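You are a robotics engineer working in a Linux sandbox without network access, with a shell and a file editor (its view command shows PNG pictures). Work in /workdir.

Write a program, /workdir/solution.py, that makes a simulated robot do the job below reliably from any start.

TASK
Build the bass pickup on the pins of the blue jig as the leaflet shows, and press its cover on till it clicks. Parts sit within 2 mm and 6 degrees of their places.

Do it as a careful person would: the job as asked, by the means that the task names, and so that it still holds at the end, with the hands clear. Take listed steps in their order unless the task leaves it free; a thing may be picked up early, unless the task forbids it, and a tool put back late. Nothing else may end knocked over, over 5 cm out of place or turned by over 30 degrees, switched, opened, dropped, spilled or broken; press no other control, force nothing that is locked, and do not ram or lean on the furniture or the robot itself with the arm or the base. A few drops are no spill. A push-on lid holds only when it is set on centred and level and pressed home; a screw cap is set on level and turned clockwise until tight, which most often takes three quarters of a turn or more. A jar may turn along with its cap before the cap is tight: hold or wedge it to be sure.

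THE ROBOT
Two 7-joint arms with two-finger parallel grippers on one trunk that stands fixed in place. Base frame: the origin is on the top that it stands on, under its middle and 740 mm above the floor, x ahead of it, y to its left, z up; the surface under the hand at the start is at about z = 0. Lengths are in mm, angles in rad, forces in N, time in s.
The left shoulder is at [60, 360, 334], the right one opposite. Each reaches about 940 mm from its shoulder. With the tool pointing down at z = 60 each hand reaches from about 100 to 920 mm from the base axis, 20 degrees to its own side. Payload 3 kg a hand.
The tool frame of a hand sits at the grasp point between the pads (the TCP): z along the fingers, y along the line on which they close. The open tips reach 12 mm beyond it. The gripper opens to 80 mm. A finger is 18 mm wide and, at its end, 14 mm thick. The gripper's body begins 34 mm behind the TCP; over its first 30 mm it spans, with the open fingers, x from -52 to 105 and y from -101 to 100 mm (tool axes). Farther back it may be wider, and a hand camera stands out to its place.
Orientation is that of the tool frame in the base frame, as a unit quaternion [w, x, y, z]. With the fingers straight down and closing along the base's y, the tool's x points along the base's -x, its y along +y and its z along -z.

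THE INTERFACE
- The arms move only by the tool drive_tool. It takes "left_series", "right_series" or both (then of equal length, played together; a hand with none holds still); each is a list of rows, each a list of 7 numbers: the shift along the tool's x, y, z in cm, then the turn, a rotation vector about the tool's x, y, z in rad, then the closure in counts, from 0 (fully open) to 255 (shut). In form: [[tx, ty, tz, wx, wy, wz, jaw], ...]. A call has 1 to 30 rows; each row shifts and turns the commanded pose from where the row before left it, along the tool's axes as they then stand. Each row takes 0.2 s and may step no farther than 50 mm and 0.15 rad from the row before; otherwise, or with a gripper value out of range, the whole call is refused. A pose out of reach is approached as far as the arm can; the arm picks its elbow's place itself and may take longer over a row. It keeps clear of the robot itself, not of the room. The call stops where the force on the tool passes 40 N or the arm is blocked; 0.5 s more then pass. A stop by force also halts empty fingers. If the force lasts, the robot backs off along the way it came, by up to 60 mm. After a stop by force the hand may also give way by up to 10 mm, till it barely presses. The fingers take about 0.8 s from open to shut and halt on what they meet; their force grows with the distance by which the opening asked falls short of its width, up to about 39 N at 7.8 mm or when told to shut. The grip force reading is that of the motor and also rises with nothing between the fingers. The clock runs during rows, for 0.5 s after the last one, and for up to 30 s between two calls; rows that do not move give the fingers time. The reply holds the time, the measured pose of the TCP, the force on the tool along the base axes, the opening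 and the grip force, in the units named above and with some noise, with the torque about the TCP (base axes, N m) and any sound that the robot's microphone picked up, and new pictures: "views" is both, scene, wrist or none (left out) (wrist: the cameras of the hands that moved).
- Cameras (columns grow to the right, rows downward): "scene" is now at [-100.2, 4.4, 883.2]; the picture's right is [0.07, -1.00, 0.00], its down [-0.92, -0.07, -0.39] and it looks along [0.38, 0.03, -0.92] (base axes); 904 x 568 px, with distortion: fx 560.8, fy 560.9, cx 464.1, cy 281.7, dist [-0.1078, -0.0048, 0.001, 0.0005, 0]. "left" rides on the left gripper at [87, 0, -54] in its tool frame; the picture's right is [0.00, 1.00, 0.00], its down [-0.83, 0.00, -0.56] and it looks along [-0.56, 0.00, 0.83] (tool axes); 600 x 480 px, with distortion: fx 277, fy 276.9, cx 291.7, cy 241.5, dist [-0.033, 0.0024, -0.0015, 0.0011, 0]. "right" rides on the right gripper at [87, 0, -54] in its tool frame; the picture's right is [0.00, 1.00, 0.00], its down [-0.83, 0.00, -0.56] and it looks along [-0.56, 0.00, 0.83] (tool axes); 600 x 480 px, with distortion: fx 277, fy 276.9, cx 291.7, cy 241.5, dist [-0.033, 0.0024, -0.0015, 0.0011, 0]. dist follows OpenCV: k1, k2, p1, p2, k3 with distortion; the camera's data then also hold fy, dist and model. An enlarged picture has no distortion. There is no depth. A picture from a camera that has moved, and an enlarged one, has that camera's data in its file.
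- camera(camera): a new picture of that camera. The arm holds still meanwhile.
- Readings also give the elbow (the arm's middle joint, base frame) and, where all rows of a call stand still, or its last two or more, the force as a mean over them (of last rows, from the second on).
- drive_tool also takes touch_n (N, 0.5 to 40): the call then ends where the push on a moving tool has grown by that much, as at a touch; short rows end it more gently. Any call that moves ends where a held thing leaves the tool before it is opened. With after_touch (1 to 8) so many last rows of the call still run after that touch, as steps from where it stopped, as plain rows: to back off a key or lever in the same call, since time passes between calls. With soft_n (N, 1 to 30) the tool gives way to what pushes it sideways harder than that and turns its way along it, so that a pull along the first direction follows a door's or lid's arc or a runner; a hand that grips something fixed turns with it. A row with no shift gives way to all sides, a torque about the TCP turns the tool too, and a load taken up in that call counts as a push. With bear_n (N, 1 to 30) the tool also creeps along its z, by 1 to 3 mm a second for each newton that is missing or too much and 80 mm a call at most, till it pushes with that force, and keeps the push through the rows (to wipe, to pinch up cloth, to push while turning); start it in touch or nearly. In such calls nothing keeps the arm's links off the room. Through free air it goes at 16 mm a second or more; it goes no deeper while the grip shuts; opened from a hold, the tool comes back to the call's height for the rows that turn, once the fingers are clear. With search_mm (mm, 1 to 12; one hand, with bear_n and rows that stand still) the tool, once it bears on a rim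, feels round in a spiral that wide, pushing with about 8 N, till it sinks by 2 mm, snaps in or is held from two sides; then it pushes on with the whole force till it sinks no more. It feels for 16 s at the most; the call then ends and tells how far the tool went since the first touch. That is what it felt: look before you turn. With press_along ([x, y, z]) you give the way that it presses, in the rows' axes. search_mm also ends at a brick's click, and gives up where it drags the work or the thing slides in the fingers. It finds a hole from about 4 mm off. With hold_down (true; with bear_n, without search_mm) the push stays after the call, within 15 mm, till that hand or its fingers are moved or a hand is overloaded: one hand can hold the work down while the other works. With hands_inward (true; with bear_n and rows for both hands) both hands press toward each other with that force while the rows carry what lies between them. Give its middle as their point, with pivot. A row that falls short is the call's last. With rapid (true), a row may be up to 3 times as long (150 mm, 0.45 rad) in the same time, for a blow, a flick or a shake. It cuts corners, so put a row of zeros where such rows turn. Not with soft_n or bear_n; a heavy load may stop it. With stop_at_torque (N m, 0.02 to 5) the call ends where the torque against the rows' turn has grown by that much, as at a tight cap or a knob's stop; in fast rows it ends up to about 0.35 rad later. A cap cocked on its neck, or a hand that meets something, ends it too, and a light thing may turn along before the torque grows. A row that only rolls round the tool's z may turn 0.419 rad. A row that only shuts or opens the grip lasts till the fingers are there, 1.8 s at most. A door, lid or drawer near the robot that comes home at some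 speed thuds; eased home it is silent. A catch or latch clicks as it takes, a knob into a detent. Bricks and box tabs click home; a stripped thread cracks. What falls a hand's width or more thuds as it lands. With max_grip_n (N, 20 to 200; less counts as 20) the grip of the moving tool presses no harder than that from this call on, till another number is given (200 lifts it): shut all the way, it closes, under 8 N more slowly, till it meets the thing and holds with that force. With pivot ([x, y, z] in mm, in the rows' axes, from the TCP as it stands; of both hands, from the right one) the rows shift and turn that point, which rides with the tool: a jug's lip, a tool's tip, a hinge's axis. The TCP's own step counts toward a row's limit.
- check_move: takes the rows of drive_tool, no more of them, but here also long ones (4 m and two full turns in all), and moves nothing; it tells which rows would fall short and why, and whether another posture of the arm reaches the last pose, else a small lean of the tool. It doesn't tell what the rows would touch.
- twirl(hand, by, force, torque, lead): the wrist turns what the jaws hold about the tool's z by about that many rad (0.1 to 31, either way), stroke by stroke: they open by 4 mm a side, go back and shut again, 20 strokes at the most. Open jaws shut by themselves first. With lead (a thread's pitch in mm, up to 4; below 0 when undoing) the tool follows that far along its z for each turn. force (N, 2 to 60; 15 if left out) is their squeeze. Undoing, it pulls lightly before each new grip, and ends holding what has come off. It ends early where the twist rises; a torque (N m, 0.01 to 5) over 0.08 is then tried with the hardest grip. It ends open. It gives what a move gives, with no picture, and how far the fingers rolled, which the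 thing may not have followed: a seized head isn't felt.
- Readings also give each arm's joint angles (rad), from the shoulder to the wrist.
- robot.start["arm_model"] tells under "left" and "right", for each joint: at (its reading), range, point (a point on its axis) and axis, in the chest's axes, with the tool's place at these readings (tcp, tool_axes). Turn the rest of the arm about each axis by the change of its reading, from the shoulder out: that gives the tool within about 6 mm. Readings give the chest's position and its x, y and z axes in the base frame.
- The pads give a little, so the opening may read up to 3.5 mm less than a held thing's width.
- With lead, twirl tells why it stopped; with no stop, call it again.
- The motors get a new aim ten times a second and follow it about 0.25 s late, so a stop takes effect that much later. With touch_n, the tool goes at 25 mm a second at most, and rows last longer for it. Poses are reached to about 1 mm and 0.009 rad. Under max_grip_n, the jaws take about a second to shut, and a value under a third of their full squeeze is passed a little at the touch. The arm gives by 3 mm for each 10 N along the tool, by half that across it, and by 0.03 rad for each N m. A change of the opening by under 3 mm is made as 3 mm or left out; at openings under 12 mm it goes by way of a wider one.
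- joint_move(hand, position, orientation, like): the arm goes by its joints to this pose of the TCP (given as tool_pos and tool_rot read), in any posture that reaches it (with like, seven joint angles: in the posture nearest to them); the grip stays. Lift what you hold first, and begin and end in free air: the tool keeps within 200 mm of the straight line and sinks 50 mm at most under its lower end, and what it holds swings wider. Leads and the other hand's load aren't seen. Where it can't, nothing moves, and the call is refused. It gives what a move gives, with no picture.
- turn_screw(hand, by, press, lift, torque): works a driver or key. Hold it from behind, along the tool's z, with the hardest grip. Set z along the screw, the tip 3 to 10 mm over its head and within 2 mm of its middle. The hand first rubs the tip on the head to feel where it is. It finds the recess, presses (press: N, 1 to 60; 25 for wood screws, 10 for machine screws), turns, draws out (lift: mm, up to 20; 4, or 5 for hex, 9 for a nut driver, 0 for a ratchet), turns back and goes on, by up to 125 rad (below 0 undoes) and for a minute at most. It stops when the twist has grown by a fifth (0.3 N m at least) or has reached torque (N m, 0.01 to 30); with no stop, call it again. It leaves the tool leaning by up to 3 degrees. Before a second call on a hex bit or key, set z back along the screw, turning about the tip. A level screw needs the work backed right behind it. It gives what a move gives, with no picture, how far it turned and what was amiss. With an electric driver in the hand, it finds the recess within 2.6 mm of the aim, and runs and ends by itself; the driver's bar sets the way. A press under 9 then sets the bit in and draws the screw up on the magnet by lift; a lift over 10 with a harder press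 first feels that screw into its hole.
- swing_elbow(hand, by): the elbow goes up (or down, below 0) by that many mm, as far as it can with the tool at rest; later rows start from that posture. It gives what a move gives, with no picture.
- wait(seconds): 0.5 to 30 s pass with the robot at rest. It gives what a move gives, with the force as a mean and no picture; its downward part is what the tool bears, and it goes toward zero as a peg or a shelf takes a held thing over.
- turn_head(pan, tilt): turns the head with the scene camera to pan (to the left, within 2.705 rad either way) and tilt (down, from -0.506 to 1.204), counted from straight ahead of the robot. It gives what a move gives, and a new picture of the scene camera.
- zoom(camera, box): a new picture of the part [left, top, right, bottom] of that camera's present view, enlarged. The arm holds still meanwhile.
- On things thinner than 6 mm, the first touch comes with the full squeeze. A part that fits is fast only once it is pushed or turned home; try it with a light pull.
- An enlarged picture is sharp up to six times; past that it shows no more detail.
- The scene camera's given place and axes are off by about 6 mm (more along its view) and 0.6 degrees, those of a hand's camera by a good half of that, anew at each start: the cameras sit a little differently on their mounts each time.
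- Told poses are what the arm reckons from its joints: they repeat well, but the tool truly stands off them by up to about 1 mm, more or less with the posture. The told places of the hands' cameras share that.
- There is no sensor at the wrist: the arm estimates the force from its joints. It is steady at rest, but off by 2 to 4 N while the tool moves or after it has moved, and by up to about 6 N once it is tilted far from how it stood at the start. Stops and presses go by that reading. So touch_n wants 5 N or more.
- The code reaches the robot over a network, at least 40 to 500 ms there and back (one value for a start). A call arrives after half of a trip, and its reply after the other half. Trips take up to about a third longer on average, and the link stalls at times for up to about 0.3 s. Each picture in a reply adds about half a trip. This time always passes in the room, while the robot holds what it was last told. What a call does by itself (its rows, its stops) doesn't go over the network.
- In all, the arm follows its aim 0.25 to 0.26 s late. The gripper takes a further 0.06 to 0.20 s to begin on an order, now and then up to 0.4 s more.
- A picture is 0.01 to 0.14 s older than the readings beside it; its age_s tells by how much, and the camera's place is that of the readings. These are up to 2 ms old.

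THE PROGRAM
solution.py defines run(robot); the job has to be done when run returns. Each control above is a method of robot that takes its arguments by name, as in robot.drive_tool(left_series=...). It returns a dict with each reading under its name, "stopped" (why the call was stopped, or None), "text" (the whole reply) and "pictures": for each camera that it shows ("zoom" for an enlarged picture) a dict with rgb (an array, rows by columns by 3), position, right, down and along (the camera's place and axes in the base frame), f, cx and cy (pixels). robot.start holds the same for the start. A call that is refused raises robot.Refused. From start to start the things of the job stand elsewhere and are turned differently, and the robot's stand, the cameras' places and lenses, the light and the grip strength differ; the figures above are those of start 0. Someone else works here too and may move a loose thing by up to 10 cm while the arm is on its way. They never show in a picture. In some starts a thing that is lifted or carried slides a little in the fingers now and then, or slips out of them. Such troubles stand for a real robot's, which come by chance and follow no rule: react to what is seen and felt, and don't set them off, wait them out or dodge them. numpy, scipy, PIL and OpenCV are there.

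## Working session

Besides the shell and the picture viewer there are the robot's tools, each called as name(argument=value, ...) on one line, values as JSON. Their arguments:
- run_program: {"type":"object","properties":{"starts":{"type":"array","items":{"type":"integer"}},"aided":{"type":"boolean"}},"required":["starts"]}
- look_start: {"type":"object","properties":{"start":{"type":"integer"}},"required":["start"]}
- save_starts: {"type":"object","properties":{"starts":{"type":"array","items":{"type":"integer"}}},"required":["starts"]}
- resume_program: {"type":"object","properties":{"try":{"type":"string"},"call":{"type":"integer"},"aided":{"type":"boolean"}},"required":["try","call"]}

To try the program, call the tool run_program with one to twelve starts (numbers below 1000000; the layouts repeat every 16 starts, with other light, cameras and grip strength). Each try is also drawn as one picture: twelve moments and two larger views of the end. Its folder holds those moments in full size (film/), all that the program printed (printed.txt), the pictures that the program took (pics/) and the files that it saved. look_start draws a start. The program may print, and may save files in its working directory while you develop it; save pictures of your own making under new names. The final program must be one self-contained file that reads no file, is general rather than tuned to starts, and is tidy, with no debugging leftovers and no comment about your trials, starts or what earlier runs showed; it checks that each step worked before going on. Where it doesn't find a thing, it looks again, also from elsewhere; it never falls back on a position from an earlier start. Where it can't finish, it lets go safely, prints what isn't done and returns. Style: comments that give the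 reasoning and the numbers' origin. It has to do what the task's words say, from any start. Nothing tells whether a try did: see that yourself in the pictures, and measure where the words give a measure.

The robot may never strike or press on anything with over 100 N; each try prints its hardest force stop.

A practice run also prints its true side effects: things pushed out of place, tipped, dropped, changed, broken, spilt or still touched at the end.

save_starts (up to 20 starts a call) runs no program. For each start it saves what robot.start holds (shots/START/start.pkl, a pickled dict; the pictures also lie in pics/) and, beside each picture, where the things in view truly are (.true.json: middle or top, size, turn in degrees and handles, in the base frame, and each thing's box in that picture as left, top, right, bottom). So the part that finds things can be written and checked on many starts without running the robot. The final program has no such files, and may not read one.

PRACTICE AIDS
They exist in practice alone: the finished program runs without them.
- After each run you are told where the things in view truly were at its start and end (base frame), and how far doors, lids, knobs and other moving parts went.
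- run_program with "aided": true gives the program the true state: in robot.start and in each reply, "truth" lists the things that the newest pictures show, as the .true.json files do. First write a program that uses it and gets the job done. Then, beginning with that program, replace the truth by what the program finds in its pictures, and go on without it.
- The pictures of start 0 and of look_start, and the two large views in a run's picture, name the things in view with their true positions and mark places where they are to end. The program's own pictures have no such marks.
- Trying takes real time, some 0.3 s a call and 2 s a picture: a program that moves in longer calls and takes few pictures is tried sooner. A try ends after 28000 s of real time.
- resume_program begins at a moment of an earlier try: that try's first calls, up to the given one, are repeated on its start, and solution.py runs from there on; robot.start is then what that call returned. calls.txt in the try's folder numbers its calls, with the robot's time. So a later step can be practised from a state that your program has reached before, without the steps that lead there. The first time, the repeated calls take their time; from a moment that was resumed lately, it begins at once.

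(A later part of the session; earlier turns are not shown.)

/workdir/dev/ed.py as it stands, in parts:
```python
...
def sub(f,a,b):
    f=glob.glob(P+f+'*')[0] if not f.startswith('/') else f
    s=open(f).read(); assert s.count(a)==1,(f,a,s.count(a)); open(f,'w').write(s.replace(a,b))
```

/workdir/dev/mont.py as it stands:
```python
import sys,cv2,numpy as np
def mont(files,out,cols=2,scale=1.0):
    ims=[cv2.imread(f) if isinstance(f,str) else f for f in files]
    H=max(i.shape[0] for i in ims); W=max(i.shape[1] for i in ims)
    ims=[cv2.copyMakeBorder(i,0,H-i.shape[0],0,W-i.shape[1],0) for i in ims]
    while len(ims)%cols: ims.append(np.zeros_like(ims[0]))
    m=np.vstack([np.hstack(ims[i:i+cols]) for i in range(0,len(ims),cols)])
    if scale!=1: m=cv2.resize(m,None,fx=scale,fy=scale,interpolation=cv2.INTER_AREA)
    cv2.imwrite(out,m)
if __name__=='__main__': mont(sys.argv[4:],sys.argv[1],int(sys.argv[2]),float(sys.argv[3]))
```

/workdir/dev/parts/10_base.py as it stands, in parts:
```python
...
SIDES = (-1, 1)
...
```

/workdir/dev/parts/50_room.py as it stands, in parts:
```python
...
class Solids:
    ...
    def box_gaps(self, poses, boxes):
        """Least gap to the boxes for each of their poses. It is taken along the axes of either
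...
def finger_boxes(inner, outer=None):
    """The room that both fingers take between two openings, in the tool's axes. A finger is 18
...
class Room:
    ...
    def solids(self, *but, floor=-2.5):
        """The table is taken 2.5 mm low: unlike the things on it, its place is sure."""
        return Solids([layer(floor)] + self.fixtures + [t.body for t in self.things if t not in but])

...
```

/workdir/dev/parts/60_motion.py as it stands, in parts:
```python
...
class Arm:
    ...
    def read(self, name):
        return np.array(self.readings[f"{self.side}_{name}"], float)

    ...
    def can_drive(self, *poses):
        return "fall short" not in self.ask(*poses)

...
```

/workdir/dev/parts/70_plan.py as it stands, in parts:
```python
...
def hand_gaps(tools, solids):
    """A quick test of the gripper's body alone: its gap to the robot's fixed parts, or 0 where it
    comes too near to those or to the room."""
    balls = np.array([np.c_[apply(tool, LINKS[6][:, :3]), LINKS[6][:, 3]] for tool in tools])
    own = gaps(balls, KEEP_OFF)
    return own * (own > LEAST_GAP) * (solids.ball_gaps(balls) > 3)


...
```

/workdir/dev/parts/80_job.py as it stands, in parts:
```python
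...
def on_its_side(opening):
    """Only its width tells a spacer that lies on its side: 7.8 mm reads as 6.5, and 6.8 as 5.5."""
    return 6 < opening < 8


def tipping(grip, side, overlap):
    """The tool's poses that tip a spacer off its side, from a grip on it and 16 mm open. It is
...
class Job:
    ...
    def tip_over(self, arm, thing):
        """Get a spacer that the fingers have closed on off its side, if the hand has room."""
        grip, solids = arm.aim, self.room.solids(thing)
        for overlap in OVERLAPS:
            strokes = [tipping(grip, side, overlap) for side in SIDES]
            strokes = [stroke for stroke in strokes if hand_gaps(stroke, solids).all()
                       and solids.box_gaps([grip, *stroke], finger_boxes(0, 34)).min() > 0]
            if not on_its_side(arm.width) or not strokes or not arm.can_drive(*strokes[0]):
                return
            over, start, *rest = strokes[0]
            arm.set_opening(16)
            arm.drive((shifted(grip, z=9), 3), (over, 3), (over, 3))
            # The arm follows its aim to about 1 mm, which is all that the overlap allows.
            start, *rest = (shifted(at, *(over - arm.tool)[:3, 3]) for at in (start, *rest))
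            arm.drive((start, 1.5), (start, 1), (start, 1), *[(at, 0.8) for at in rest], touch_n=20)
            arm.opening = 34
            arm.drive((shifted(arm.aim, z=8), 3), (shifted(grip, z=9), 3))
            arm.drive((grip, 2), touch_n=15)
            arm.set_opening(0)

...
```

```bash
cd /workdir; cat dev/parts/70_plan.py; cat dev/spy.py dev/drop.py dev/load.py dev/ed.py; ls; ls tries 2>/dev/null | tail -15
```

```text
# ---------------------------------------------------------------- choosing how to take a part
class Seat(namedtuple("Seat", "shape base place entry tips offsets")):
    """Where a part goes: place is in the axes of the thing it sits on. Its underside is entry mm
    over that place when it can first meet a rim. On its way there the fingertips are tips mm over
    its underside, and at one of the offsets from its middle."""

    @property
    def at(self):
        return self.base.at @ pose(self.place)


# A way to get at a thing: the tool's pose on it, the width that the pads meet there (0 where the
# shut fingertips slide it), the opening on the way down, and how many mm the tips press down.
Grip = namedtuple("Grip", "bias tool width opening press", defaults=[0])
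# A grip, the arm and its posture HOVER mm above, and the pose that the thing is to be brought to.
Move = namedtuple("Move", "cost thing grip arm posture goal seated", defaults=[False])
# The width that the pads meet, and where along a part they may. Only the baseplate's end posts
# are high enough to grip.
GRIPS = {PLATE: (52.4, (38, -38)), SPACER: (6.8, (0, 20, -20, 37, -37)),
         MAGNET: (13.2, (0, 20, -20, 35, -35)), COIL: (23.7, (0, 19, -19, 32, -32)),
         POLE: (9.4, (0, 3.5, -3.5, 5.5, -5.5)), COVER: (57.2, (0, 20, -20, 38, -38))}
# The leans, in degrees, between which the gripper's body keeps off the table while its tips are on it.
LOW, STEEP = -33, 51
LEANS = (0, 15, -15, 30, -28, 45, STEEP, 55, 60, 65)      # the last three serve high on a pole
# From where a hand faces a thing's long side, in degrees round it.
SQUARE, ASLANT = (90, 270), (55, 125, 235, 305)
PRESS = 2.5                               # mm of the arm's give, which are about 8 N


def fingertips(ground, yaw, offset, tips, lean):
    """The tool's pose with the fingertips' lowest edge tips mm over a level pose, and offset mm
    from it on the side away from the camera. A leaning pad grips near its low corner."""
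    corner = -np.clip(lean / (30 * DEG), -1, 1) * 6
    height = tips + (9 - abs(corner)) * abs(np.sin(lean))
    return ground @ flat(0, 0, yaw) @ hand_pose((offset, 0, height), 0, lean) @ pose((-corner, 0, -TIP))


def hand_gaps(tools, solids):
    """A quick test of the gripper's body alone: its gap to the robot's fixed parts, or 0 where it
    comes too near to those or to the room."""
    balls = np.array([np.c_[apply(tool, LINKS[6][:, :3]), LINKS[6][:, 3]] for tool in tools])
    own = gaps(balls, KEEP_OFF)
    return own * (own > LEAST_GAP) * (solids.ball_gaps(balls) > 3)


class Planner:
    """Finds the next move for a part: straight to its seat if an upright grip serves at both
    ends, else first to an open spot, carried or, where no grip fits, dragged."""

    def __init__(self, room, arms):
        self.room, self.arms = room, arms
        self.spots = np.zeros((0, 2))     # where the table was seen to be bare
        self.failed = []                  # tool poses at which something went wrong
        self.ghosts = []                  # things that a close look did not bear out

    def doubted(self, thing):
        return sum(ghost.shape is thing.shape and apart(ghost.at, thing.at) < 12 for ghost in self.ghosts)

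    def failures_at(self, thing):
        return sum(apart(tool, pose(thing.middle)) < 10 + thing.shape.size[0] / 2 for tool in self.failed)

    def penalty(self, tool):
        """A cost that steers away from failed poses: it halves within 6 mm or 0.3 rad of one."""
        return sum(2.5 / (1 + (apart(tool, failed) / 6) ** 2 + (between(tool, failed)[3:] ** 2).sum() / 0.3 ** 2)
                   for failed in self.failed if apart(tool, failed) < 40)

    def grips(self, thing, heights, offsets, leans, yaws=(0, 180)):
        """The grips that have room, best first."""
        shape, ground, solids, found = thing.shape, thing.ground, self.room.solids(thing), []
        standing_pole, lying_pole = (shape is POLE and thing.upright == up for up in (True, False))
        if standing_pole:
            # Any side will do; close by another thing or the robot, only those in line with that.
            near = min((t for t in self.room.things if t.shape is not POLE),
                       key=lambda t: Solids([t.body]).box_gaps(thing.at, POLE.boxes)[0])
            away = off_column(ground)
            line, step = (np.arctan2(*away[::-1]), 7.5) if np.linalg.norm(away) < 135 else (yaw_of(near.at), 22.5)
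            ground, yaws = flat(*ground[:2, 3], line, ground[2, 3]), np.arange(0, 360, step)
        for offset, tips, lean in itertools.product(offsets, heights, leans):
            tool = fingertips(LEVEL, 0, offset, tips, lean * DEG)
            # 5 mm of a pole's axis have to lie between the pads, 1.5 mm in from their edges.
            x, _, z = apply(inverse(tool), np.outer(np.arange(0.8, 23), (0, 0, 1))).T
            if standing_pole and ((abs(x) < 7.5) & (z < TIP - 1.5)).sum() < 5:
                continue
            tools = [ground @ flat(0, 0, yaw * DEG) @ tool for yaw in yaws]
            for yaw, tool, own in zip(yaws, tools, hand_gaps(tools, solids)):
                # A lying pole may be taken by its ends, or askew: the closing pads turn it.
                end_on, askew = lying_pole and yaw % 180 == 90, lying_pole and yaw % 90 > 0
                width = GRIPS[shape][0] if thing.upright or lying_pole and not end_on else shape.size[2]
                # The fingers come down 1.5 to 4 mm wide of each side.
                down, span = [shifted(tool, z=z) for z in (0, 10, 20)] if own else [], width + 3 + 8 * askew
                gap = own and not (end_on and offset) and solids.box_gaps(down, finger_boxes(width, span)).min()
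                if gap > 1:
                    # A part that reaches toward the camera is seen better.
                    bias = (abs(offset) - offset / 3) / shape.size[0] + abs(lean * DEG) + 0.2 * max(5 - gap, 0)
                    bias += 0.03 * (tips - min(heights)) + (end_on or askew) + squeeze(own) / 2 + self.penalty(tool)
                    found.append(Grip(bias, tool, width, span + min(2 * (gap - 1), 5)))
        return sorted(found, key=lambda grip: grip.bias)

    def reach(self, arm, tool, solids):
        """The posture above a tool pose from which the arm gets down to it, and its cost. A
        camera that leans low starts from higher up, where it sees distances well."""
        found = arm.best_postures([tool, shifted(tool, z=HOVER + 110 * max(-tool[2, 0], 0))], solids)
        return (found[0][1], found[1]) if found else (None, np.inf)

    def best_move(self, thing, grips, goals):
        """The cheapest move by either arm, or None. goals(move, hold) gives a further cost and a
        pose for the thing when it is held so."""
        solids, moves, best, least = self.room.solids(thing), [], None, np.inf
        for grip, arm in itertools.product(grips[:600], self.arms):
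            posture, cost = self.reach(arm, grip.tool, solids) if len(moves) < 32 else (None, 0)
            if posture is not None:
                cost += grip.bias + 0.25 * min(abs(posture - arm.joints).max(), 2) + 0.3 * arm.parked
                moves.append(Move(cost, thing, grip, arm, posture, None))
        for move in sorted(moves, key=lambda m: m.cost):
            if move.cost < least:
                extra, goal = goals(move, inverse(move.grip.tool) @ thing.at)
                cost = np.inf if goal is None else move.cost + extra
                if cost < least and move.arm.may_reach(move.posture, move.grip.tool):
                    best, least = move._replace(goal=goal, cost=cost), cost
        return best

    def seat_grips(self, thing, seat):
        return self.grips(thing, [seat.tips], seat.offsets, [0])

    def to_seat(self, thing, seat):
        """A move by an upright grip straight to the seat."""
        solids, known = self.room.solids(thing), {}
        # What the better arm pays at the seat is paid in any case; only the rest is worth a detour.
        tools = [fingertips(seat.at, yaw, seat.offsets[0], seat.tips + seat.entry / 2, 0) for yaw in (0, np.pi)]
        easiest = min(5, *(self.reach(arm, tool, solids)[1] for arm in self.arms for tool in tools))

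        def goals(move, hold):
            # Every part fits either way round, and a pole with any turn about its axis.
            spun = yaw_of(hand_pose((0, 0, 0), 0) @ hold) if thing.shape is POLE else 0
            ways = []
            for yaw in (0, np.pi):
                goal = seat.at @ flat(0, 0, yaw + spun)
                tool = goal @ inverse(hold)
                key = move.arm, *np.round(tool[:3], 1).ravel()
                if key not in known:
                    known[key] = self.reach(move.arm, shifted(tool, z=seat.entry / 2), solids)
                above, cost = known[key]
                if above is not None:
                    extra = 1.5 * max(cost - easiest, 0) + 0.1 * abs(above - move.posture).max()
                    ways.append((extra + self.penalty(tool), goal))
            return min(ways, key=lambda way: way[0], default=(0, None))

        move = thing.upright and self.best_move(thing, self.seat_grips(thing, seat), goals)
        return move and move._replace(seated=True)

    def open_spot(self, arm, posture, thing, hold, rest):
        """A pose for a held thing, resting as given on an open spot that this arm reaches; or None."""
        solids = self.room.solids(thing)
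        balls = np.c_[self.spots, np.tile((5, thing.shape.size.max() / 2), (len(self.spots), 1))]
        room = self.room.solids(thing, floor=-200).ball_gaps(balls[:, None])
        # Both arms work best midway between the robot and the leaflets.
        x, y = self.spots.T
        awkward = np.hypot(x - 310, y - 0.2 * arm.model.shoulder[1]) + np.maximum(x - 350, 0)
        order = np.argsort(awkward + 6 * np.maximum(40 - room, 0))
        for spot in self.spots[order[room[order] > 20]][:36:3]:
            ways = []
            for yaw in np.arange(0, 360, 30) * DEG:
                goal = flat(*spot, yaw) @ rest
                tools = [goal @ inverse(hold)]
                if abs(rest[2, 2]) < 0.7:     # a pole that is put down lying has to be stood up from there
                    tools.append(fingertips(flat(*spot, yaw), 0, 5, 1, STEEP * DEG))
                if hand_gaps(tools, solids).all() and solids.box_gaps(tools, finger_boxes(0, 30)).min() > 3:
                    postures, costs = zip(*(self.reach(arm, tool, solids) for tool in tools))
                    if np.isfinite(sum(costs)):
                        cost = sum(costs) + 0.1 * abs(postures[0] - posture).max() + self.penalty(tools[0])
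                        ways.append((cost, goal))
            if ways:
                return min(ways, key=lambda way: way[0])[1]
        return None

    def carried(self, thing, _=None):
        """A move by any grip to an open spot."""
        def goals(move, hold):
            return 0, self.open_spot(move.arm, move.posture, thing, hold, thing.rest)

        heights, yaws = [3.5], (0, 180)
        if thing.shape is POLE:
            heights, yaws = [8, 12, 15] if thing.upright else [1.5, 3], (0, 22, 90, 158, 180, 202, 270, 338)
        elif thing.perched:
            heights = np.arange(3.5, thing.shape.size[2 if thing.upright else 1] - 2, 2)
        elif not thing.upright:
            return None
        return self.best_move(thing, self.grips(thing, heights, GRIPS[thing.shape][1], LEANS, yaws), goals)

    def stood_up(self, thing, _=None):
        """Taken at one end of the hand's lean and set down at the other, a lying pole is 6 degrees
        from upright; it rights itself from up to 17."""
        def goals(move, hold):
            turned = hand_pose((0, 0, 0), 0, LOW * DEG) @ hold
            low_end = apply(turned, [(0, 0, 0), (0, 0, POLE.size[2])])
            x, y, z = low_end[low_end[:, 2].argmin()]
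            return 0, self.open_spot(move.arm, move.posture, thing, hold, shifted(turned, -x, -y, 0.4 - z))

        if thing.shape is POLE and not (thing.upright or thing.perched):
            return self.best_move(thing, self.grips(thing, [1], [5], [STEEP]), goals)

    def dragged(self, thing, seat):
        """A move that slides a part with the shut fingertips to where a grip fits. That takes the
        gripper's short side, not its long one, near whatever was in the way. The tips push from
        behind or, where they have no room, press on the top. A push also tips a part off its
        narrow side."""
        if thing.shape in (POLE, PLATE):
            return None
        solids, start, grips = self.room.solids(thing), thing.at, []
        ground = flat(*thing.middle[:2], yaw_of(start))
        side = apply(inverse(ground), thing.corners())[:, 1].max()
        top = thing.middle[2] + thing.shape.size[2 if thing.upright else 1] / 2
        for yaw, lean, on_top in itertools.product(SQUARE, (0, -8, -16, -25), (False, True)):
            # 6 mm down its side, a leaning finger's face lies about as far from its pad's point.
            # On top, an upright finger stands 5 mm forward, off whatever is behind the part.
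            offset, tips = (0 if lean else -5, top) if on_top else (side + 11.5 + 0.1 * lean, top - 6)
            tool = fingertips(ground, yaw * DEG, offset, tips, lean * DEG)
            gap = hand_gaps([tool], solids)[0] and solids.box_gaps(tool, finger_boxes(0))[0]
            if gap > 1:
                grips.append(Grip(0.04 * abs(lean) + 1.5 * on_top + self.penalty(tool), tool, 0, 0, PRESS * on_top))
        tight = min(solids.box_gaps(shifted(start, z=3), thing.shape.boxes)[0] - 0.5, 4)

        def goals(move, hold):
            ways = range(-90, 91, 15) if move.grip.press else range(-30, 31, 15)
            slides = itertools.product(range(25, 160, 15), ways)
            for far, way in sorted(slides, key=lambda slide: slide[0] + 0.3 * abs(slide[1])):
                step = far * flat(0, 0, yaw_of(move.grip.tool) + way * DEG)[:2, 0]
                path = [shifted(start, *(step * share)) for share in np.linspace(0, 1, far // 6)]
                tools = [at @ inverse(hold) for at in path]
                if (solids.box_gaps([shifted(at, z=3) for at in path], thing.shape.boxes).min() > tight
                        and solids.box_gaps(tools, finger_boxes(0)).min() > 1 and hand_gaps(tools, solids).all()):
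                    # It may lag behind the fingers, so a grip has to fit 10 mm short of the end, too.
                    fits = True
                    for thing.at in (shifted(ground, *step), shifted(ground, *step - 10 * unit(step))):
                        fits = fits and self.seat_grips(thing, seat)
                    thing.at = start
                    if fits and move.arm.best_postures(tools[::3], solids):
                        return 0, path[-1]
            return 0, None

        return self.best_move(thing, sorted(grips, key=lambda grip: grip.bias), goals)

    def coaxed(self, thing, seat):
        """A part that has caught on a rim of its seat leans away from that rim. The shut
        fingertips press on its top and slide it 3 mm that way."""
        if thing.shape in (POLE, PLATE) or not thing.upright or apart(thing.at, seat.at) > 4:
            return None
        _, width, height = thing.shape.size
        top = thing.middle[2] + height / 2 + abs(thing.at[2, :2]) @ (14.5, min(9, width / 2))
        tools = [fingertips(flat(*thing.middle[:2], yaw_of(thing.at)), yaw * DEG, 0, top, 0) for yaw in SQUARE]
        move = self.best_move(thing, [Grip(self.penalty(tool), tool, 0, 0, PRESS) for tool in tools],
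                              lambda *_: (0, shifted(thing.at, *3 * unit(thing.at[:2, 2]))))
        return move and move._replace(seated=True)

    def glanced(self, thing, _=None):
        """A move that only brings a camera over a part: seen from close by, it may offer a grip."""
        ground = flat(*thing.middle[:2], 0, thing.corners()[:, 2].max())
        grips = [Grip(abs(lean), fingertips(ground, yaw * DEG, 20, 10, lean), 0, 0)
                 for lean in (0, STEEP * DEG) for yaw in range(0, 360, 30)]
        return not thing.exact and self.best_move(thing, grips, lambda *_: (0, thing.at))

    def next_move(self, seat):
        """The next move toward getting a part onto this seat."""
        # The nearest go first, which clears the way to the others; those that gave trouble last.
        things = sorted(self.room.loose(seat.shape),
                        key=lambda t: apart(t.at, seat.base.at) + 1000 * (self.failures_at(t) + self.doubted(t)))
        if not things:
            raise Setback(f"no loose {seat.shape.name} is in sight")
        # One that has fallen on the jig is in the way of the others.
        things = [t for t in things if t.perched and t.middle[2] > JIG.size[2] and not self.doubted(t)] or things
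        for thing in things:
            # An easy grip costs 1 or 2, a leaning one 1 more. A dear one is weighed against detours.
            moves = []
            for detour, way in ((0, self.coaxed), (0, self.to_seat), (-1, self.stood_up), (2, self.carried),
                                (3, self.dragged), (50, self.glanced)):
                move = all(cost > 2 + detour for cost, _ in moves) and way(thing, seat)
                if move:
                    moves.append((move.cost + detour, move))
            if moves:
                return min(moves, key=lambda priced: priced[0])[1]
        # Nothing gets at any of them: clear away what lies round the first.
        for thing in sorted(self.room.loose(*GRIPS), key=lambda t: apart(t.at, things[0].at)):
            gap = apart(thing.at, things[0].at)
            move = thing not in things and gap < 150 and self.carried(thing)
            if move and apart(move.goal, things[0].at) > gap + 30:
                return move
        raise Setback(f"no grip fits the {seat.shape.name}")
# ---- DEV ONLY: instrumentation
import warnings; warnings.filterwarnings("ignore")
import pickle, time, sys, traceback
np.set_printoptions(precision=2,suppress=True,linewidth=220)
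SPY=dict(n=0,t=0,log=[],quiet=0,rd={})
def p6(a): return np.r_[a[:3,3],Rotation.from_matrix(a[:3,:3]).as_euler('xyz',degrees=True)]
def d6(a,b):
    d=between(a,b); d[3:]/=DEG; return d
_print=print
_spyfile=[]
def print(*a):
    if not _spyfile: _spyfile.append(open('spy.txt','w'))
    _print('[%d %.0fs]'%(SPY['n'],SPY['t']),*a,flush=True,file=_spyfile[0])
    if len(a)==1 and not a[0].startswith(' ') and 'is fitted' not in a[0]: _print('[%d]'%SPY['n'],a[0][:110])
class SpyRobot:
    def __init__(s,r): s.r=r; s.start=r.start; s.Refused=r.Refused
    def __getattr__(s,name):
        def call(**k):
            SPY['n']+=1
            try: r=getattr(s.r,name)(**k)
            except s.r.Refused as e:
                SPY['n']-=1; print('  REFUSED',name,str(e)[:150],k.get('hand'),np.array(SPY['rd'].get(k.get('hand','')+'_joint angles',0)),np.array(k.get('like',0))); raise
            SPY['rd'].update(r)
            SPY['t']=r.get('time',SPY['t'])
            if 'pictures' in r and 'zoom' in r['pictures']: r['pictures']['zoom']['n']=SPY['n']
            side=k.get('hand') or ('left' if 'left_series' in k else 'right')
            if name=='check_move':
                if 'fall short' in r['text']: print('  check',r['text'][:200])
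            elif name!='zoom':
                extra=[l for l in r['text'].split('\n') if l and not l.startswith(('time','left_','right_','chest','head','truth','[','right joints','left joints','stops so far'))]
                if r.get('stopped') or extra or 'bear_n' in k: print('  ',name,side,' / '.join(extra).replace('the force on the tool changed by as much as was asked; the commanded pose now lies on the row','TOUCH')[:330],'F',r[side+'_force'],'w',r[side+'_gripper_width'])
                if 'left the tool' in (r.get('stopped') or ''):
                    SPY['n']+=2; s.r.wait(seconds=1); t=s.r.camera(camera=side); print('  SLIP at',r[side+'_tool_pos'],[(x['name'],x['centre'],x['yaw'],x['tilt']) for x in t.get('truth',[]) if np.hypot(*(np.array(x['centre'])-r[side+'_tool_pos'])[:2])<90])
            return r
        return call
_View=View.__init__
def _vi(s,picture,camera,*a): _View(s,picture,camera,*a); s.n=picture.get('n',0)
View.__init__=_vi
_fit,_best=fit,best_fit
def _rec(shape,guess,at,sup,views,hiders,doubt):
    who=[f.name for f in traceback.extract_stack() if f.name in('calibrate','find_jig','examine','check_hold','check_base','check_seat','merit')]
    if 'merit' in who or SPY['quiet']: return
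    v=views[0]; name=getattr(shape,'name','fingers')
    print('   fit',who[-1] if who else '',name,'pic',v.n,'sup %.2f'%sup,'d',d6(guess,at),'at',p6(at))
    SPY['log'].append(dict(who=who,n=v.n,f=v.f,c=v.centre,pose=v.pose,tool=getattr(v,'tool',None),shape=name,guess=guess,at=at,sup=sup,hiders=list(hiders),doubt=doubt))
def fit(shape,guess,doubt,views,hiders=(),reach=1.5):
    at,sup=_fit(shape,guess,doubt,views,hiders,reach); _rec(shape,guess,at,sup,views,hiders,doubt); return at,sup
def best_fit(shape,guesses,doubt,views,hiders,reach):
    SPY['quiet']+=1
    try: at,sup=_best(shape,guesses,doubt,views,hiders,reach)
    finally: SPY['quiet']-=1
    _rec(shape,guesses[0],at,sup,views,hiders,doubt); return at,sup
def _wrap(cls,name,after):
    f=getattr(cls,name)
    def g(s,*a,**k):
        t0=time.process_time(); r=f(s,*a,**k); after(s,r,time.process_time()-t0,*a,**k); return r
    setattr(cls,name,g)
_wrap(Planner,'next_move',lambda s,m,dt,seat: print(' PLAN',m.thing.shape.name,m.thing.middle[:2].round(),'' if m.thing.upright else 'LYING','seat' if m.seated else 'carry' if m.grip.width else 'drag',m.arm.side,'lean %.0f'%(np.arcsin(m.grip.tool[2,0])/DEG),'yaw %.0f'%(wrap(yaw_of(m.grip.tool)+np.pi)/DEG),'open %.1f'%m.grip.opening,'cost %.1f'%m.cost,'to',m.goal[:2,3].round(),'q',m.posture,'%.1fs'%dt))
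_wrap(Map,'find',lambda s,F,dt,c,k: print(' FIND',{x.name:n for x,n in c.items() if n>0},'->',' '.join('%s%s(%.0f,%.0f|%.0f)'%(f.shape.name[:2],'' if f.upright else 'L',*f.middle[:2],100*f.support) for f in F),'%.1fs'%dt))
def _drv(s,r,dt,*legs,**o):
    if o: print('   drive',o,'off',d6(legs[-1][0],s.tool),'F',s.read('force'),'T',s.read('ft_torque'),'z %.1f'%s.tool[2,3])
_wrap(Arm,'drive',_drv)
_wrap(Arm,'take_up',lambda s,r,dt,t: print('   took',t.shape.name,'w',s.width,'hold',p6(s.hold)))
_wrap(Eyes,'check_seat',lambda s,r,dt,t,seat: print('  SEAT',t.shape.name,r,d6(seat.base.at@pose(seat.place),t.at)))
_wrap(Eyes,'find_jig',lambda s,r,dt: print(' scene corr',p6(s.scene),'jig',p6(r.at)))
_nm=Planner.next_move
def _nm2(s,seat):
    try: return _nm(s,seat)
    except Setback as e:
        SPY['lost']=SPY.get('lost',0)+1
        if SPY['lost']>=2: raise Unfinished('DEV '+str(e))
        raise
Planner.next_move=_nm2
_run=run
def run(robot):
    try: _run(SpyRobot(robot))
    except Exception: print(' ',traceback.format_exc()); _print('CRASH',traceback.format_exc()[-350:])
    finally:
        pickle.dump(SPY['log'],open('log.pkl','wb'))
_survey=Eyes.survey
def _sv(s,counts):
    T=lambda t: dict(shape=t.shape.name,at=t.at,exact=t.exact,fitted=t.fitted,perched=t.perched,support=t.support)
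    if s.room.fallen:
        pickle.dump(dict(n=SPY['n'],things=[T(t) for t in s.room.things],ghosts=[T(t) for t in s.planner.ghosts],fallen={k.name:v for k,v in s.room.fallen.items()},
            scene=s.scene,centre=s.centre,mounts=[a.mount for a in s.arms],rd={k:v for k,v in s.arms[0].readings.items() if k not in('pictures','truth')},
            start={k:v for k,v in s.robot.start.items() if k!='truth'}),open('survey%d.pkl'%SPY['n'],'wb'))
    _survey(s,counts)
    if s.room.fallen: print(' PERCHED',[(t.shape.name,t.middle.round(),'' if t.upright else 'L','%.2f'%t.support) for t in s.room.things if t.perched and not t.fitted])
Eyes.survey=_sv
def _rt(s,r,dt,goal,refused):
    if len(r)>1 or refused or s.self_gaps(s.joints,PARKED)[0]<35: print('   route',s.side,s.joints,'->',*r)
_wrap(Arm,'route',_rt)
# ---- DEV ONLY: drops and misplacements on purpose
MODE=dict(p=0.25,most=3,miss=0,poles=0.12)
_rng=[]; _drops=[]
def rng(job):
    if not _rng:
        seed=int(abs(np.array(job.robot.start['pictures']['scene']['position'])).sum()*10); _rng.append(np.random.default_rng(seed))
        if seed not in (9862,9978,9988): MODE.update(p=0.55,most=5,poles=0.15,near=1)
    return _rng[0]
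_carry=Job.carry
def carry(s,arm,goal):
    r=rng(s); th=arm.held
    if (len(_drops)<MODE['most'] or MODE.get('near') and th.shape is COVER and 'cover' not in _drops) and not (MODE.get('near') and _drops and _drops[-1]==th.shape.name) and r.random()<(MODE['poles'] if th.shape is POLE else MODE['p']):
        share=r.choice([r.uniform(0,1),r.uniform(.7,1),1.0]); share=min(share,1)
        if MODE.get('near'): share=min(r.uniform(0,100)/max(apart(th.at,goal),1),1)
        at=blend(th.at,shifted(goal,z=HOVER),share); at[:3,3]=th.at[:3,3]*(1-share)+shifted(goal,z=HOVER)[:3,3]*share+(*r.normal(size=2)*5,10)
        at[2,3]=max(at[2,3],45 if MODE.get('near') else 65)
        q,_=s.planner.reach(arm,shifted(at,z=-HOVER)@inverse(arm.hold),s.room.solids(th,floor=-100))
        if q is not None:
            arm.travel(q); _drops.append(th.shape.name)
            k=arm.side+'_series'
            s.robot.drive_tool(**{k:[[0,0,0,0,0,0,int(255*(1-(arm.span+4)/80))]]*2})
            rep=s.robot.drive_tool(**{k:[[0,0,0,0,0,0,255]]}); SPY['n']+=1
            t=s.robot.r.camera(camera=arm.side)
            near=[(x['name'][-8:],np.round(x['centre']).tolist(),round(x['yaw']),round(x['tilt'])) for x in t.get('truth',[]) if th.shape.name in x['name'] and np.hypot(*(np.array(x['centre'])-th.middle)[:2])<70]
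            print('DROP %s at %s: %s'%(th.shape.name,th.middle.round(),near[:2]))
            arm.opening=0; arm.note(rep)
    return _carry(s,arm,goal)
Job.carry=carry
_lower=Job.lower; _missed=set()
def lower(s,move,seat):
    _lower(s,move,seat)
    th=move.thing; key=(th.shape.name,seat.place)
    if th.shape in(SPACER,MAGNET,COIL) and key not in _missed and rng(s).random()<MODE['miss']:
        _missed.add(key); arm=move.arm; r=rng(s)
        along=r.random()<.4; d=r.choice([-1,1])*r.uniform(1.3,2.2)
        up=seat.entry+1 if along or th.shape is COIL else 3.5
        v=seat.base.at[:3,0 if along else 1]*d
        arm.drive((shifted(arm.aim,z=up),3),(shifted(arm.aim,v[0],v[1],up),1))
        print('MISS %s %s %.1f'%(th.shape.name,'along' if along else 'across',d))
Job.lower=lower
"""exec the parts into one namespace for offline work"""
import glob, numpy as np, cv2, pickle, sys, time
np.set_printoptions(precision=2,suppress=True,linewidth=200)
for _f in sorted(glob.glob('/workdir/dev/parts/*.py')):
    exec(compile(open(_f).read(),_f,'exec'),globals())
sys.path.insert(0,'/workdir/dev')
from mont import mont
def draw(view,items,im=None):
    im=view.rgb[:,:,::-1].copy() if im is None else im
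    for shape,at,hiders,col in items:
        p,_=view.edges(shape,at,hiders)
        for u in view.pixels(apply(at,p)): cv2.circle(im,tuple(int(round(v*16)) for v in u),20,col,-1,cv2.LINE_AA,4)
    return im
def p6(a): return np.r_[a[:3,3],Rotation.from_matrix(a[:3,:3]).as_euler('xyz',degrees=True)]
P='/workdir/dev/parts/'
import glob
def sub(f,a,b):
    f=glob.glob(P+f+'*')[0] if not f.startswith('/') else f
    s=open(f).read(); assert s.count(a)==1,(f,a,s.count(a)); open(f,'w').write(s.replace(a,b))
dev
pics
runs
shots
solution.py
start0
```

```bash
cd /workdir; python3 - <<'E'
exec(open('/workdir/dev/ed.py').read())
sub('80','''            strokes = [tipping(grip, side, overlap) for side in SIDES]
            strokes = [stroke for stroke in strokes if hand_gaps(stroke, solids).all()
                       and solids.box_gaps([grip, *stroke], finger_boxes(0, 34)).min() > 0]
            if not on_its_side(arm.width) or not strokes or not arm.can_drive(*strokes[0]):
                return
''','''            strokes = [tipping(grip, side, overlap) for side in SIDES]
            strokes = [stroke for stroke in strokes if hand_gaps(stroke, solids).all()
                       and solids.box_gaps(stroke, finger_boxes(16)).min() > 0]
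            if not (on_its_side(arm.width) and strokes and solids.box_gaps(grip, finger_boxes(0, 34))[0] > 0
                    and arm.can_drive(*strokes[0])):
                return
''')
E
ls runs | tail -14; ls runs/044_start104 | head -30; ls runs/044_start104/pics | sed -n '1,400p' | grep -n "23[5-9]\|24[0-9]" | head -30; cat dev/parts/30_sight.py | sed -n 1,75p; cat dev/ov.py
```

```text
045_start106
045_start97
046_start106
046_start97
047_start97
048_start97
049_start106
049_start97
049_start99
050_start106
050_start99
051_start103
051_start106
051_start99
calls.txt
film
film.png
log.pkl
pics
printed.txt
solution.py
spy.txt
survey136.pkl
survey165.pkl
survey235.pkl
survey271.pkl
123:243_zoom.json
124:243_zoom.png
125:244_zoom.json
126:244_zoom.png
# ---------------------------------------------------------------- measuring in pictures
def told_camera(picture):
    """The camera's pose as the robot tells it: x to the picture's right, y down, z ahead."""
    axes = np.transpose([picture["right"], picture["down"], picture["along"]])
    return pose(picture["position"], Rotation.from_matrix(axes).as_rotvec())


class View:
    """An enlarged picture (which has no distortion) and the camera that took it. fingers are the
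    (pose, boxes) of what rides in front of that camera."""

    def __init__(self, picture, camera, fingers=()):
        self.pose, self.eye, self.fingers = camera, camera[:3, 3], fingers
        self.f, self.centre = picture["f"], np.array([picture["cx"], picture["cy"]])
        self.rgb, self.maps = picture["rgb"], {}
        # The root evens out the grain, so that dark and bright edges count alike. A step in hue
        # counts double: unlike one in brightness, it cannot come from shading.
        image = cv2.GaussianBlur(12 * np.sqrt(self.rgb.astype(np.float32) + 8), (0, 0), 0.8)
        self.image = 2 * image - image.mean(2, keepdims=True)

    def edge_maps(self, shrink):
        """How clear an edge each pixel of the shrunk picture is on, for each of eight directions."""
        if shrink not in self.maps:
            small = cv2.resize(self.image, None, fx=shrink, fy=shrink, interpolation=cv2.INTER_AREA)
            dx, dy = (cv2.Sobel(small, -1, *order) / 8 for order in ((1, 0), (0, 1)))
            across = np.array([np.linalg.norm(dx * np.cos(a) + dy * np.sin(a), axis=2)
                               for a in (np.arange(8) * np.pi / 8).astype(np.float32)])
            across = np.maximum(across - np.roll(across, 4, 0), 0)
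            self.maps[shrink] = np.array([cv2.GaussianBlur(m / (m + 5), (0, 0), 0.8) for m in across])
        return self.maps[shrink]

    def pixels(self, points):
        local = (points - self.eye) @ self.pose[:3, :3]
        return (local[..., :2] / np.maximum(local[..., 2:], 1) * self.f + self.centre).astype(np.float32)

    def shows(self, points):
        uv = self.pixels(points)
        return ((uv > 4) & (uv < np.array(self.rgb.shape[1::-1]) - 5)).all(-1)

    def scale(self, point):
        """Pixels to the mm there."""
        return self.f / max((point - self.eye) @ self.pose[:3, 2], 20)

    def sample(self, image, points):
        return cv2.remap(image, self.pixels(points), None, cv2.INTER_LINEAR, borderMode=cv2.BORDER_REPLICATE)

    def edges(self, shape, at, hiders):
        """The points of a shape's outline that this picture shows, and their directions, in the
        shape's axes. hiders are the (pose, boxes) of whatever else may be in the way."""
        points, along = shape.outline(apply(inverse(at), self.eye))
        world = apply(at, points)
        seen = self.shows(world)
        for place, boxes in (*hiders, *self.fingers):
            seen &= ~hidden(apply(inverse(place), world), apply(inverse(place), self.eye), boxes, 0.2)
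        return points[seen], along[seen]


def sweep(shape, guess, view, hiders, radius, turn):
    """The best of all poses on a 1 mm grid within radius (in plan) and turn of a guess, by how
    much edge of the right direction lies under the shape's outline."""
    shrink = min(1.0, 2 ** (np.round(2 * np.log2(2.5 / view.scale(guess[:3, 3]))) / 2))
    maps = view.edge_maps(shrink)
    steps = np.arange(-np.ceil(radius), radius + 0.5)
    grid = np.array([(x, y, 0) for x in steps for y in steps if np.hypot(x, y) <= radius + 0.5])
    count = int(turn * shape.size.max() / 2)
    best = (-1, guess)
    for yaw in np.linspace(-turn, turn, 2 * count + 1) if count else [0]:
        at = shifted(guess, *-guess[:3, 3])
        at = shifted(flat(0, 0, yaw) @ at, *guess[:3, 3])
        points, along = view.edges(shape, at, hiders)
        if len(points) < 8:
            continue
        run = view.pixels(apply(at, points + along)) - view.pixels(apply(at, points))
        kind = np.round(np.arctan2(run[:, 0], -run[:, 1]) * 8 / np.pi).astype(int) % 8
        uv = ((view.pixels(apply(at, points) + grid[:, None]) + 0.5) * shrink).astype(int)
"""python3 dev/ov.py RUN out.png cols scale picnumbers... : overlays of the logged fits"""
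exec(open('/workdir/dev/load.py').read())
import os
SH={s.name:s for s in COUNTS}; SH['fingers']=OpenFingers()
def rundir(r): return glob.glob('/workdir/runs/*%s'%r)[-1]
def fits(r): return pickle.load(open(rundir(r)+'/log.pkl','rb'))
def png(r,n):
    d=rundir(r); calls=[int(l.split()[0]) for l in open(d+'/calls.txt') if l.split()[-1]=='zoom']
    fs=sorted(glob.glob(d+'/pics/*_zoom.png'),key=lambda f:int(os.path.basename(f).split('_')[0]))
    return fs[calls.index(min(calls,key=lambda c:abs(c-n)))-len(calls)]
def view_of(r,e):
    rgb=cv2.imread(png(r,e['n']))[:,:,::-1]
    v=View(dict(rgb=rgb,f=e['f'],cx=e['c'][0],cy=e['c'][1]),e['pose']); v.tool=e['tool']; return v
if __name__=='__main__':
    r,out,cols,scale=sys.argv[1:5]; L=fits(r); fs=[]
    for n in map(int,sys.argv[5:]):
        es=[e for e in L if e['n']==abs(n)]
        im=cv2.imread(png(r,abs(n)))
        if n>0:
            for e in {e['shape']+str(e['guess'][:2,3].round(-1)):e for e in es}.values(): im=draw(view_of(r,e),[(SH[e['shape']],e['at'],e['hiders'],(0,0,255))],im)
        cv2.putText(im,'%d %s'%(abs(n),' '.join('%s %.2f'%(e['shape'],e['sup']) for e in es)),(5,20),0,.6,(0,255,255),2)
        f='/tmp/ov%d.png'%len(fs); cv2.imwrite(f,im); fs.append(f)
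    os.system('python3 /workdir/dev/mont.py %s %s %s %s'%(out,cols,scale,' '.join(fs)))
```

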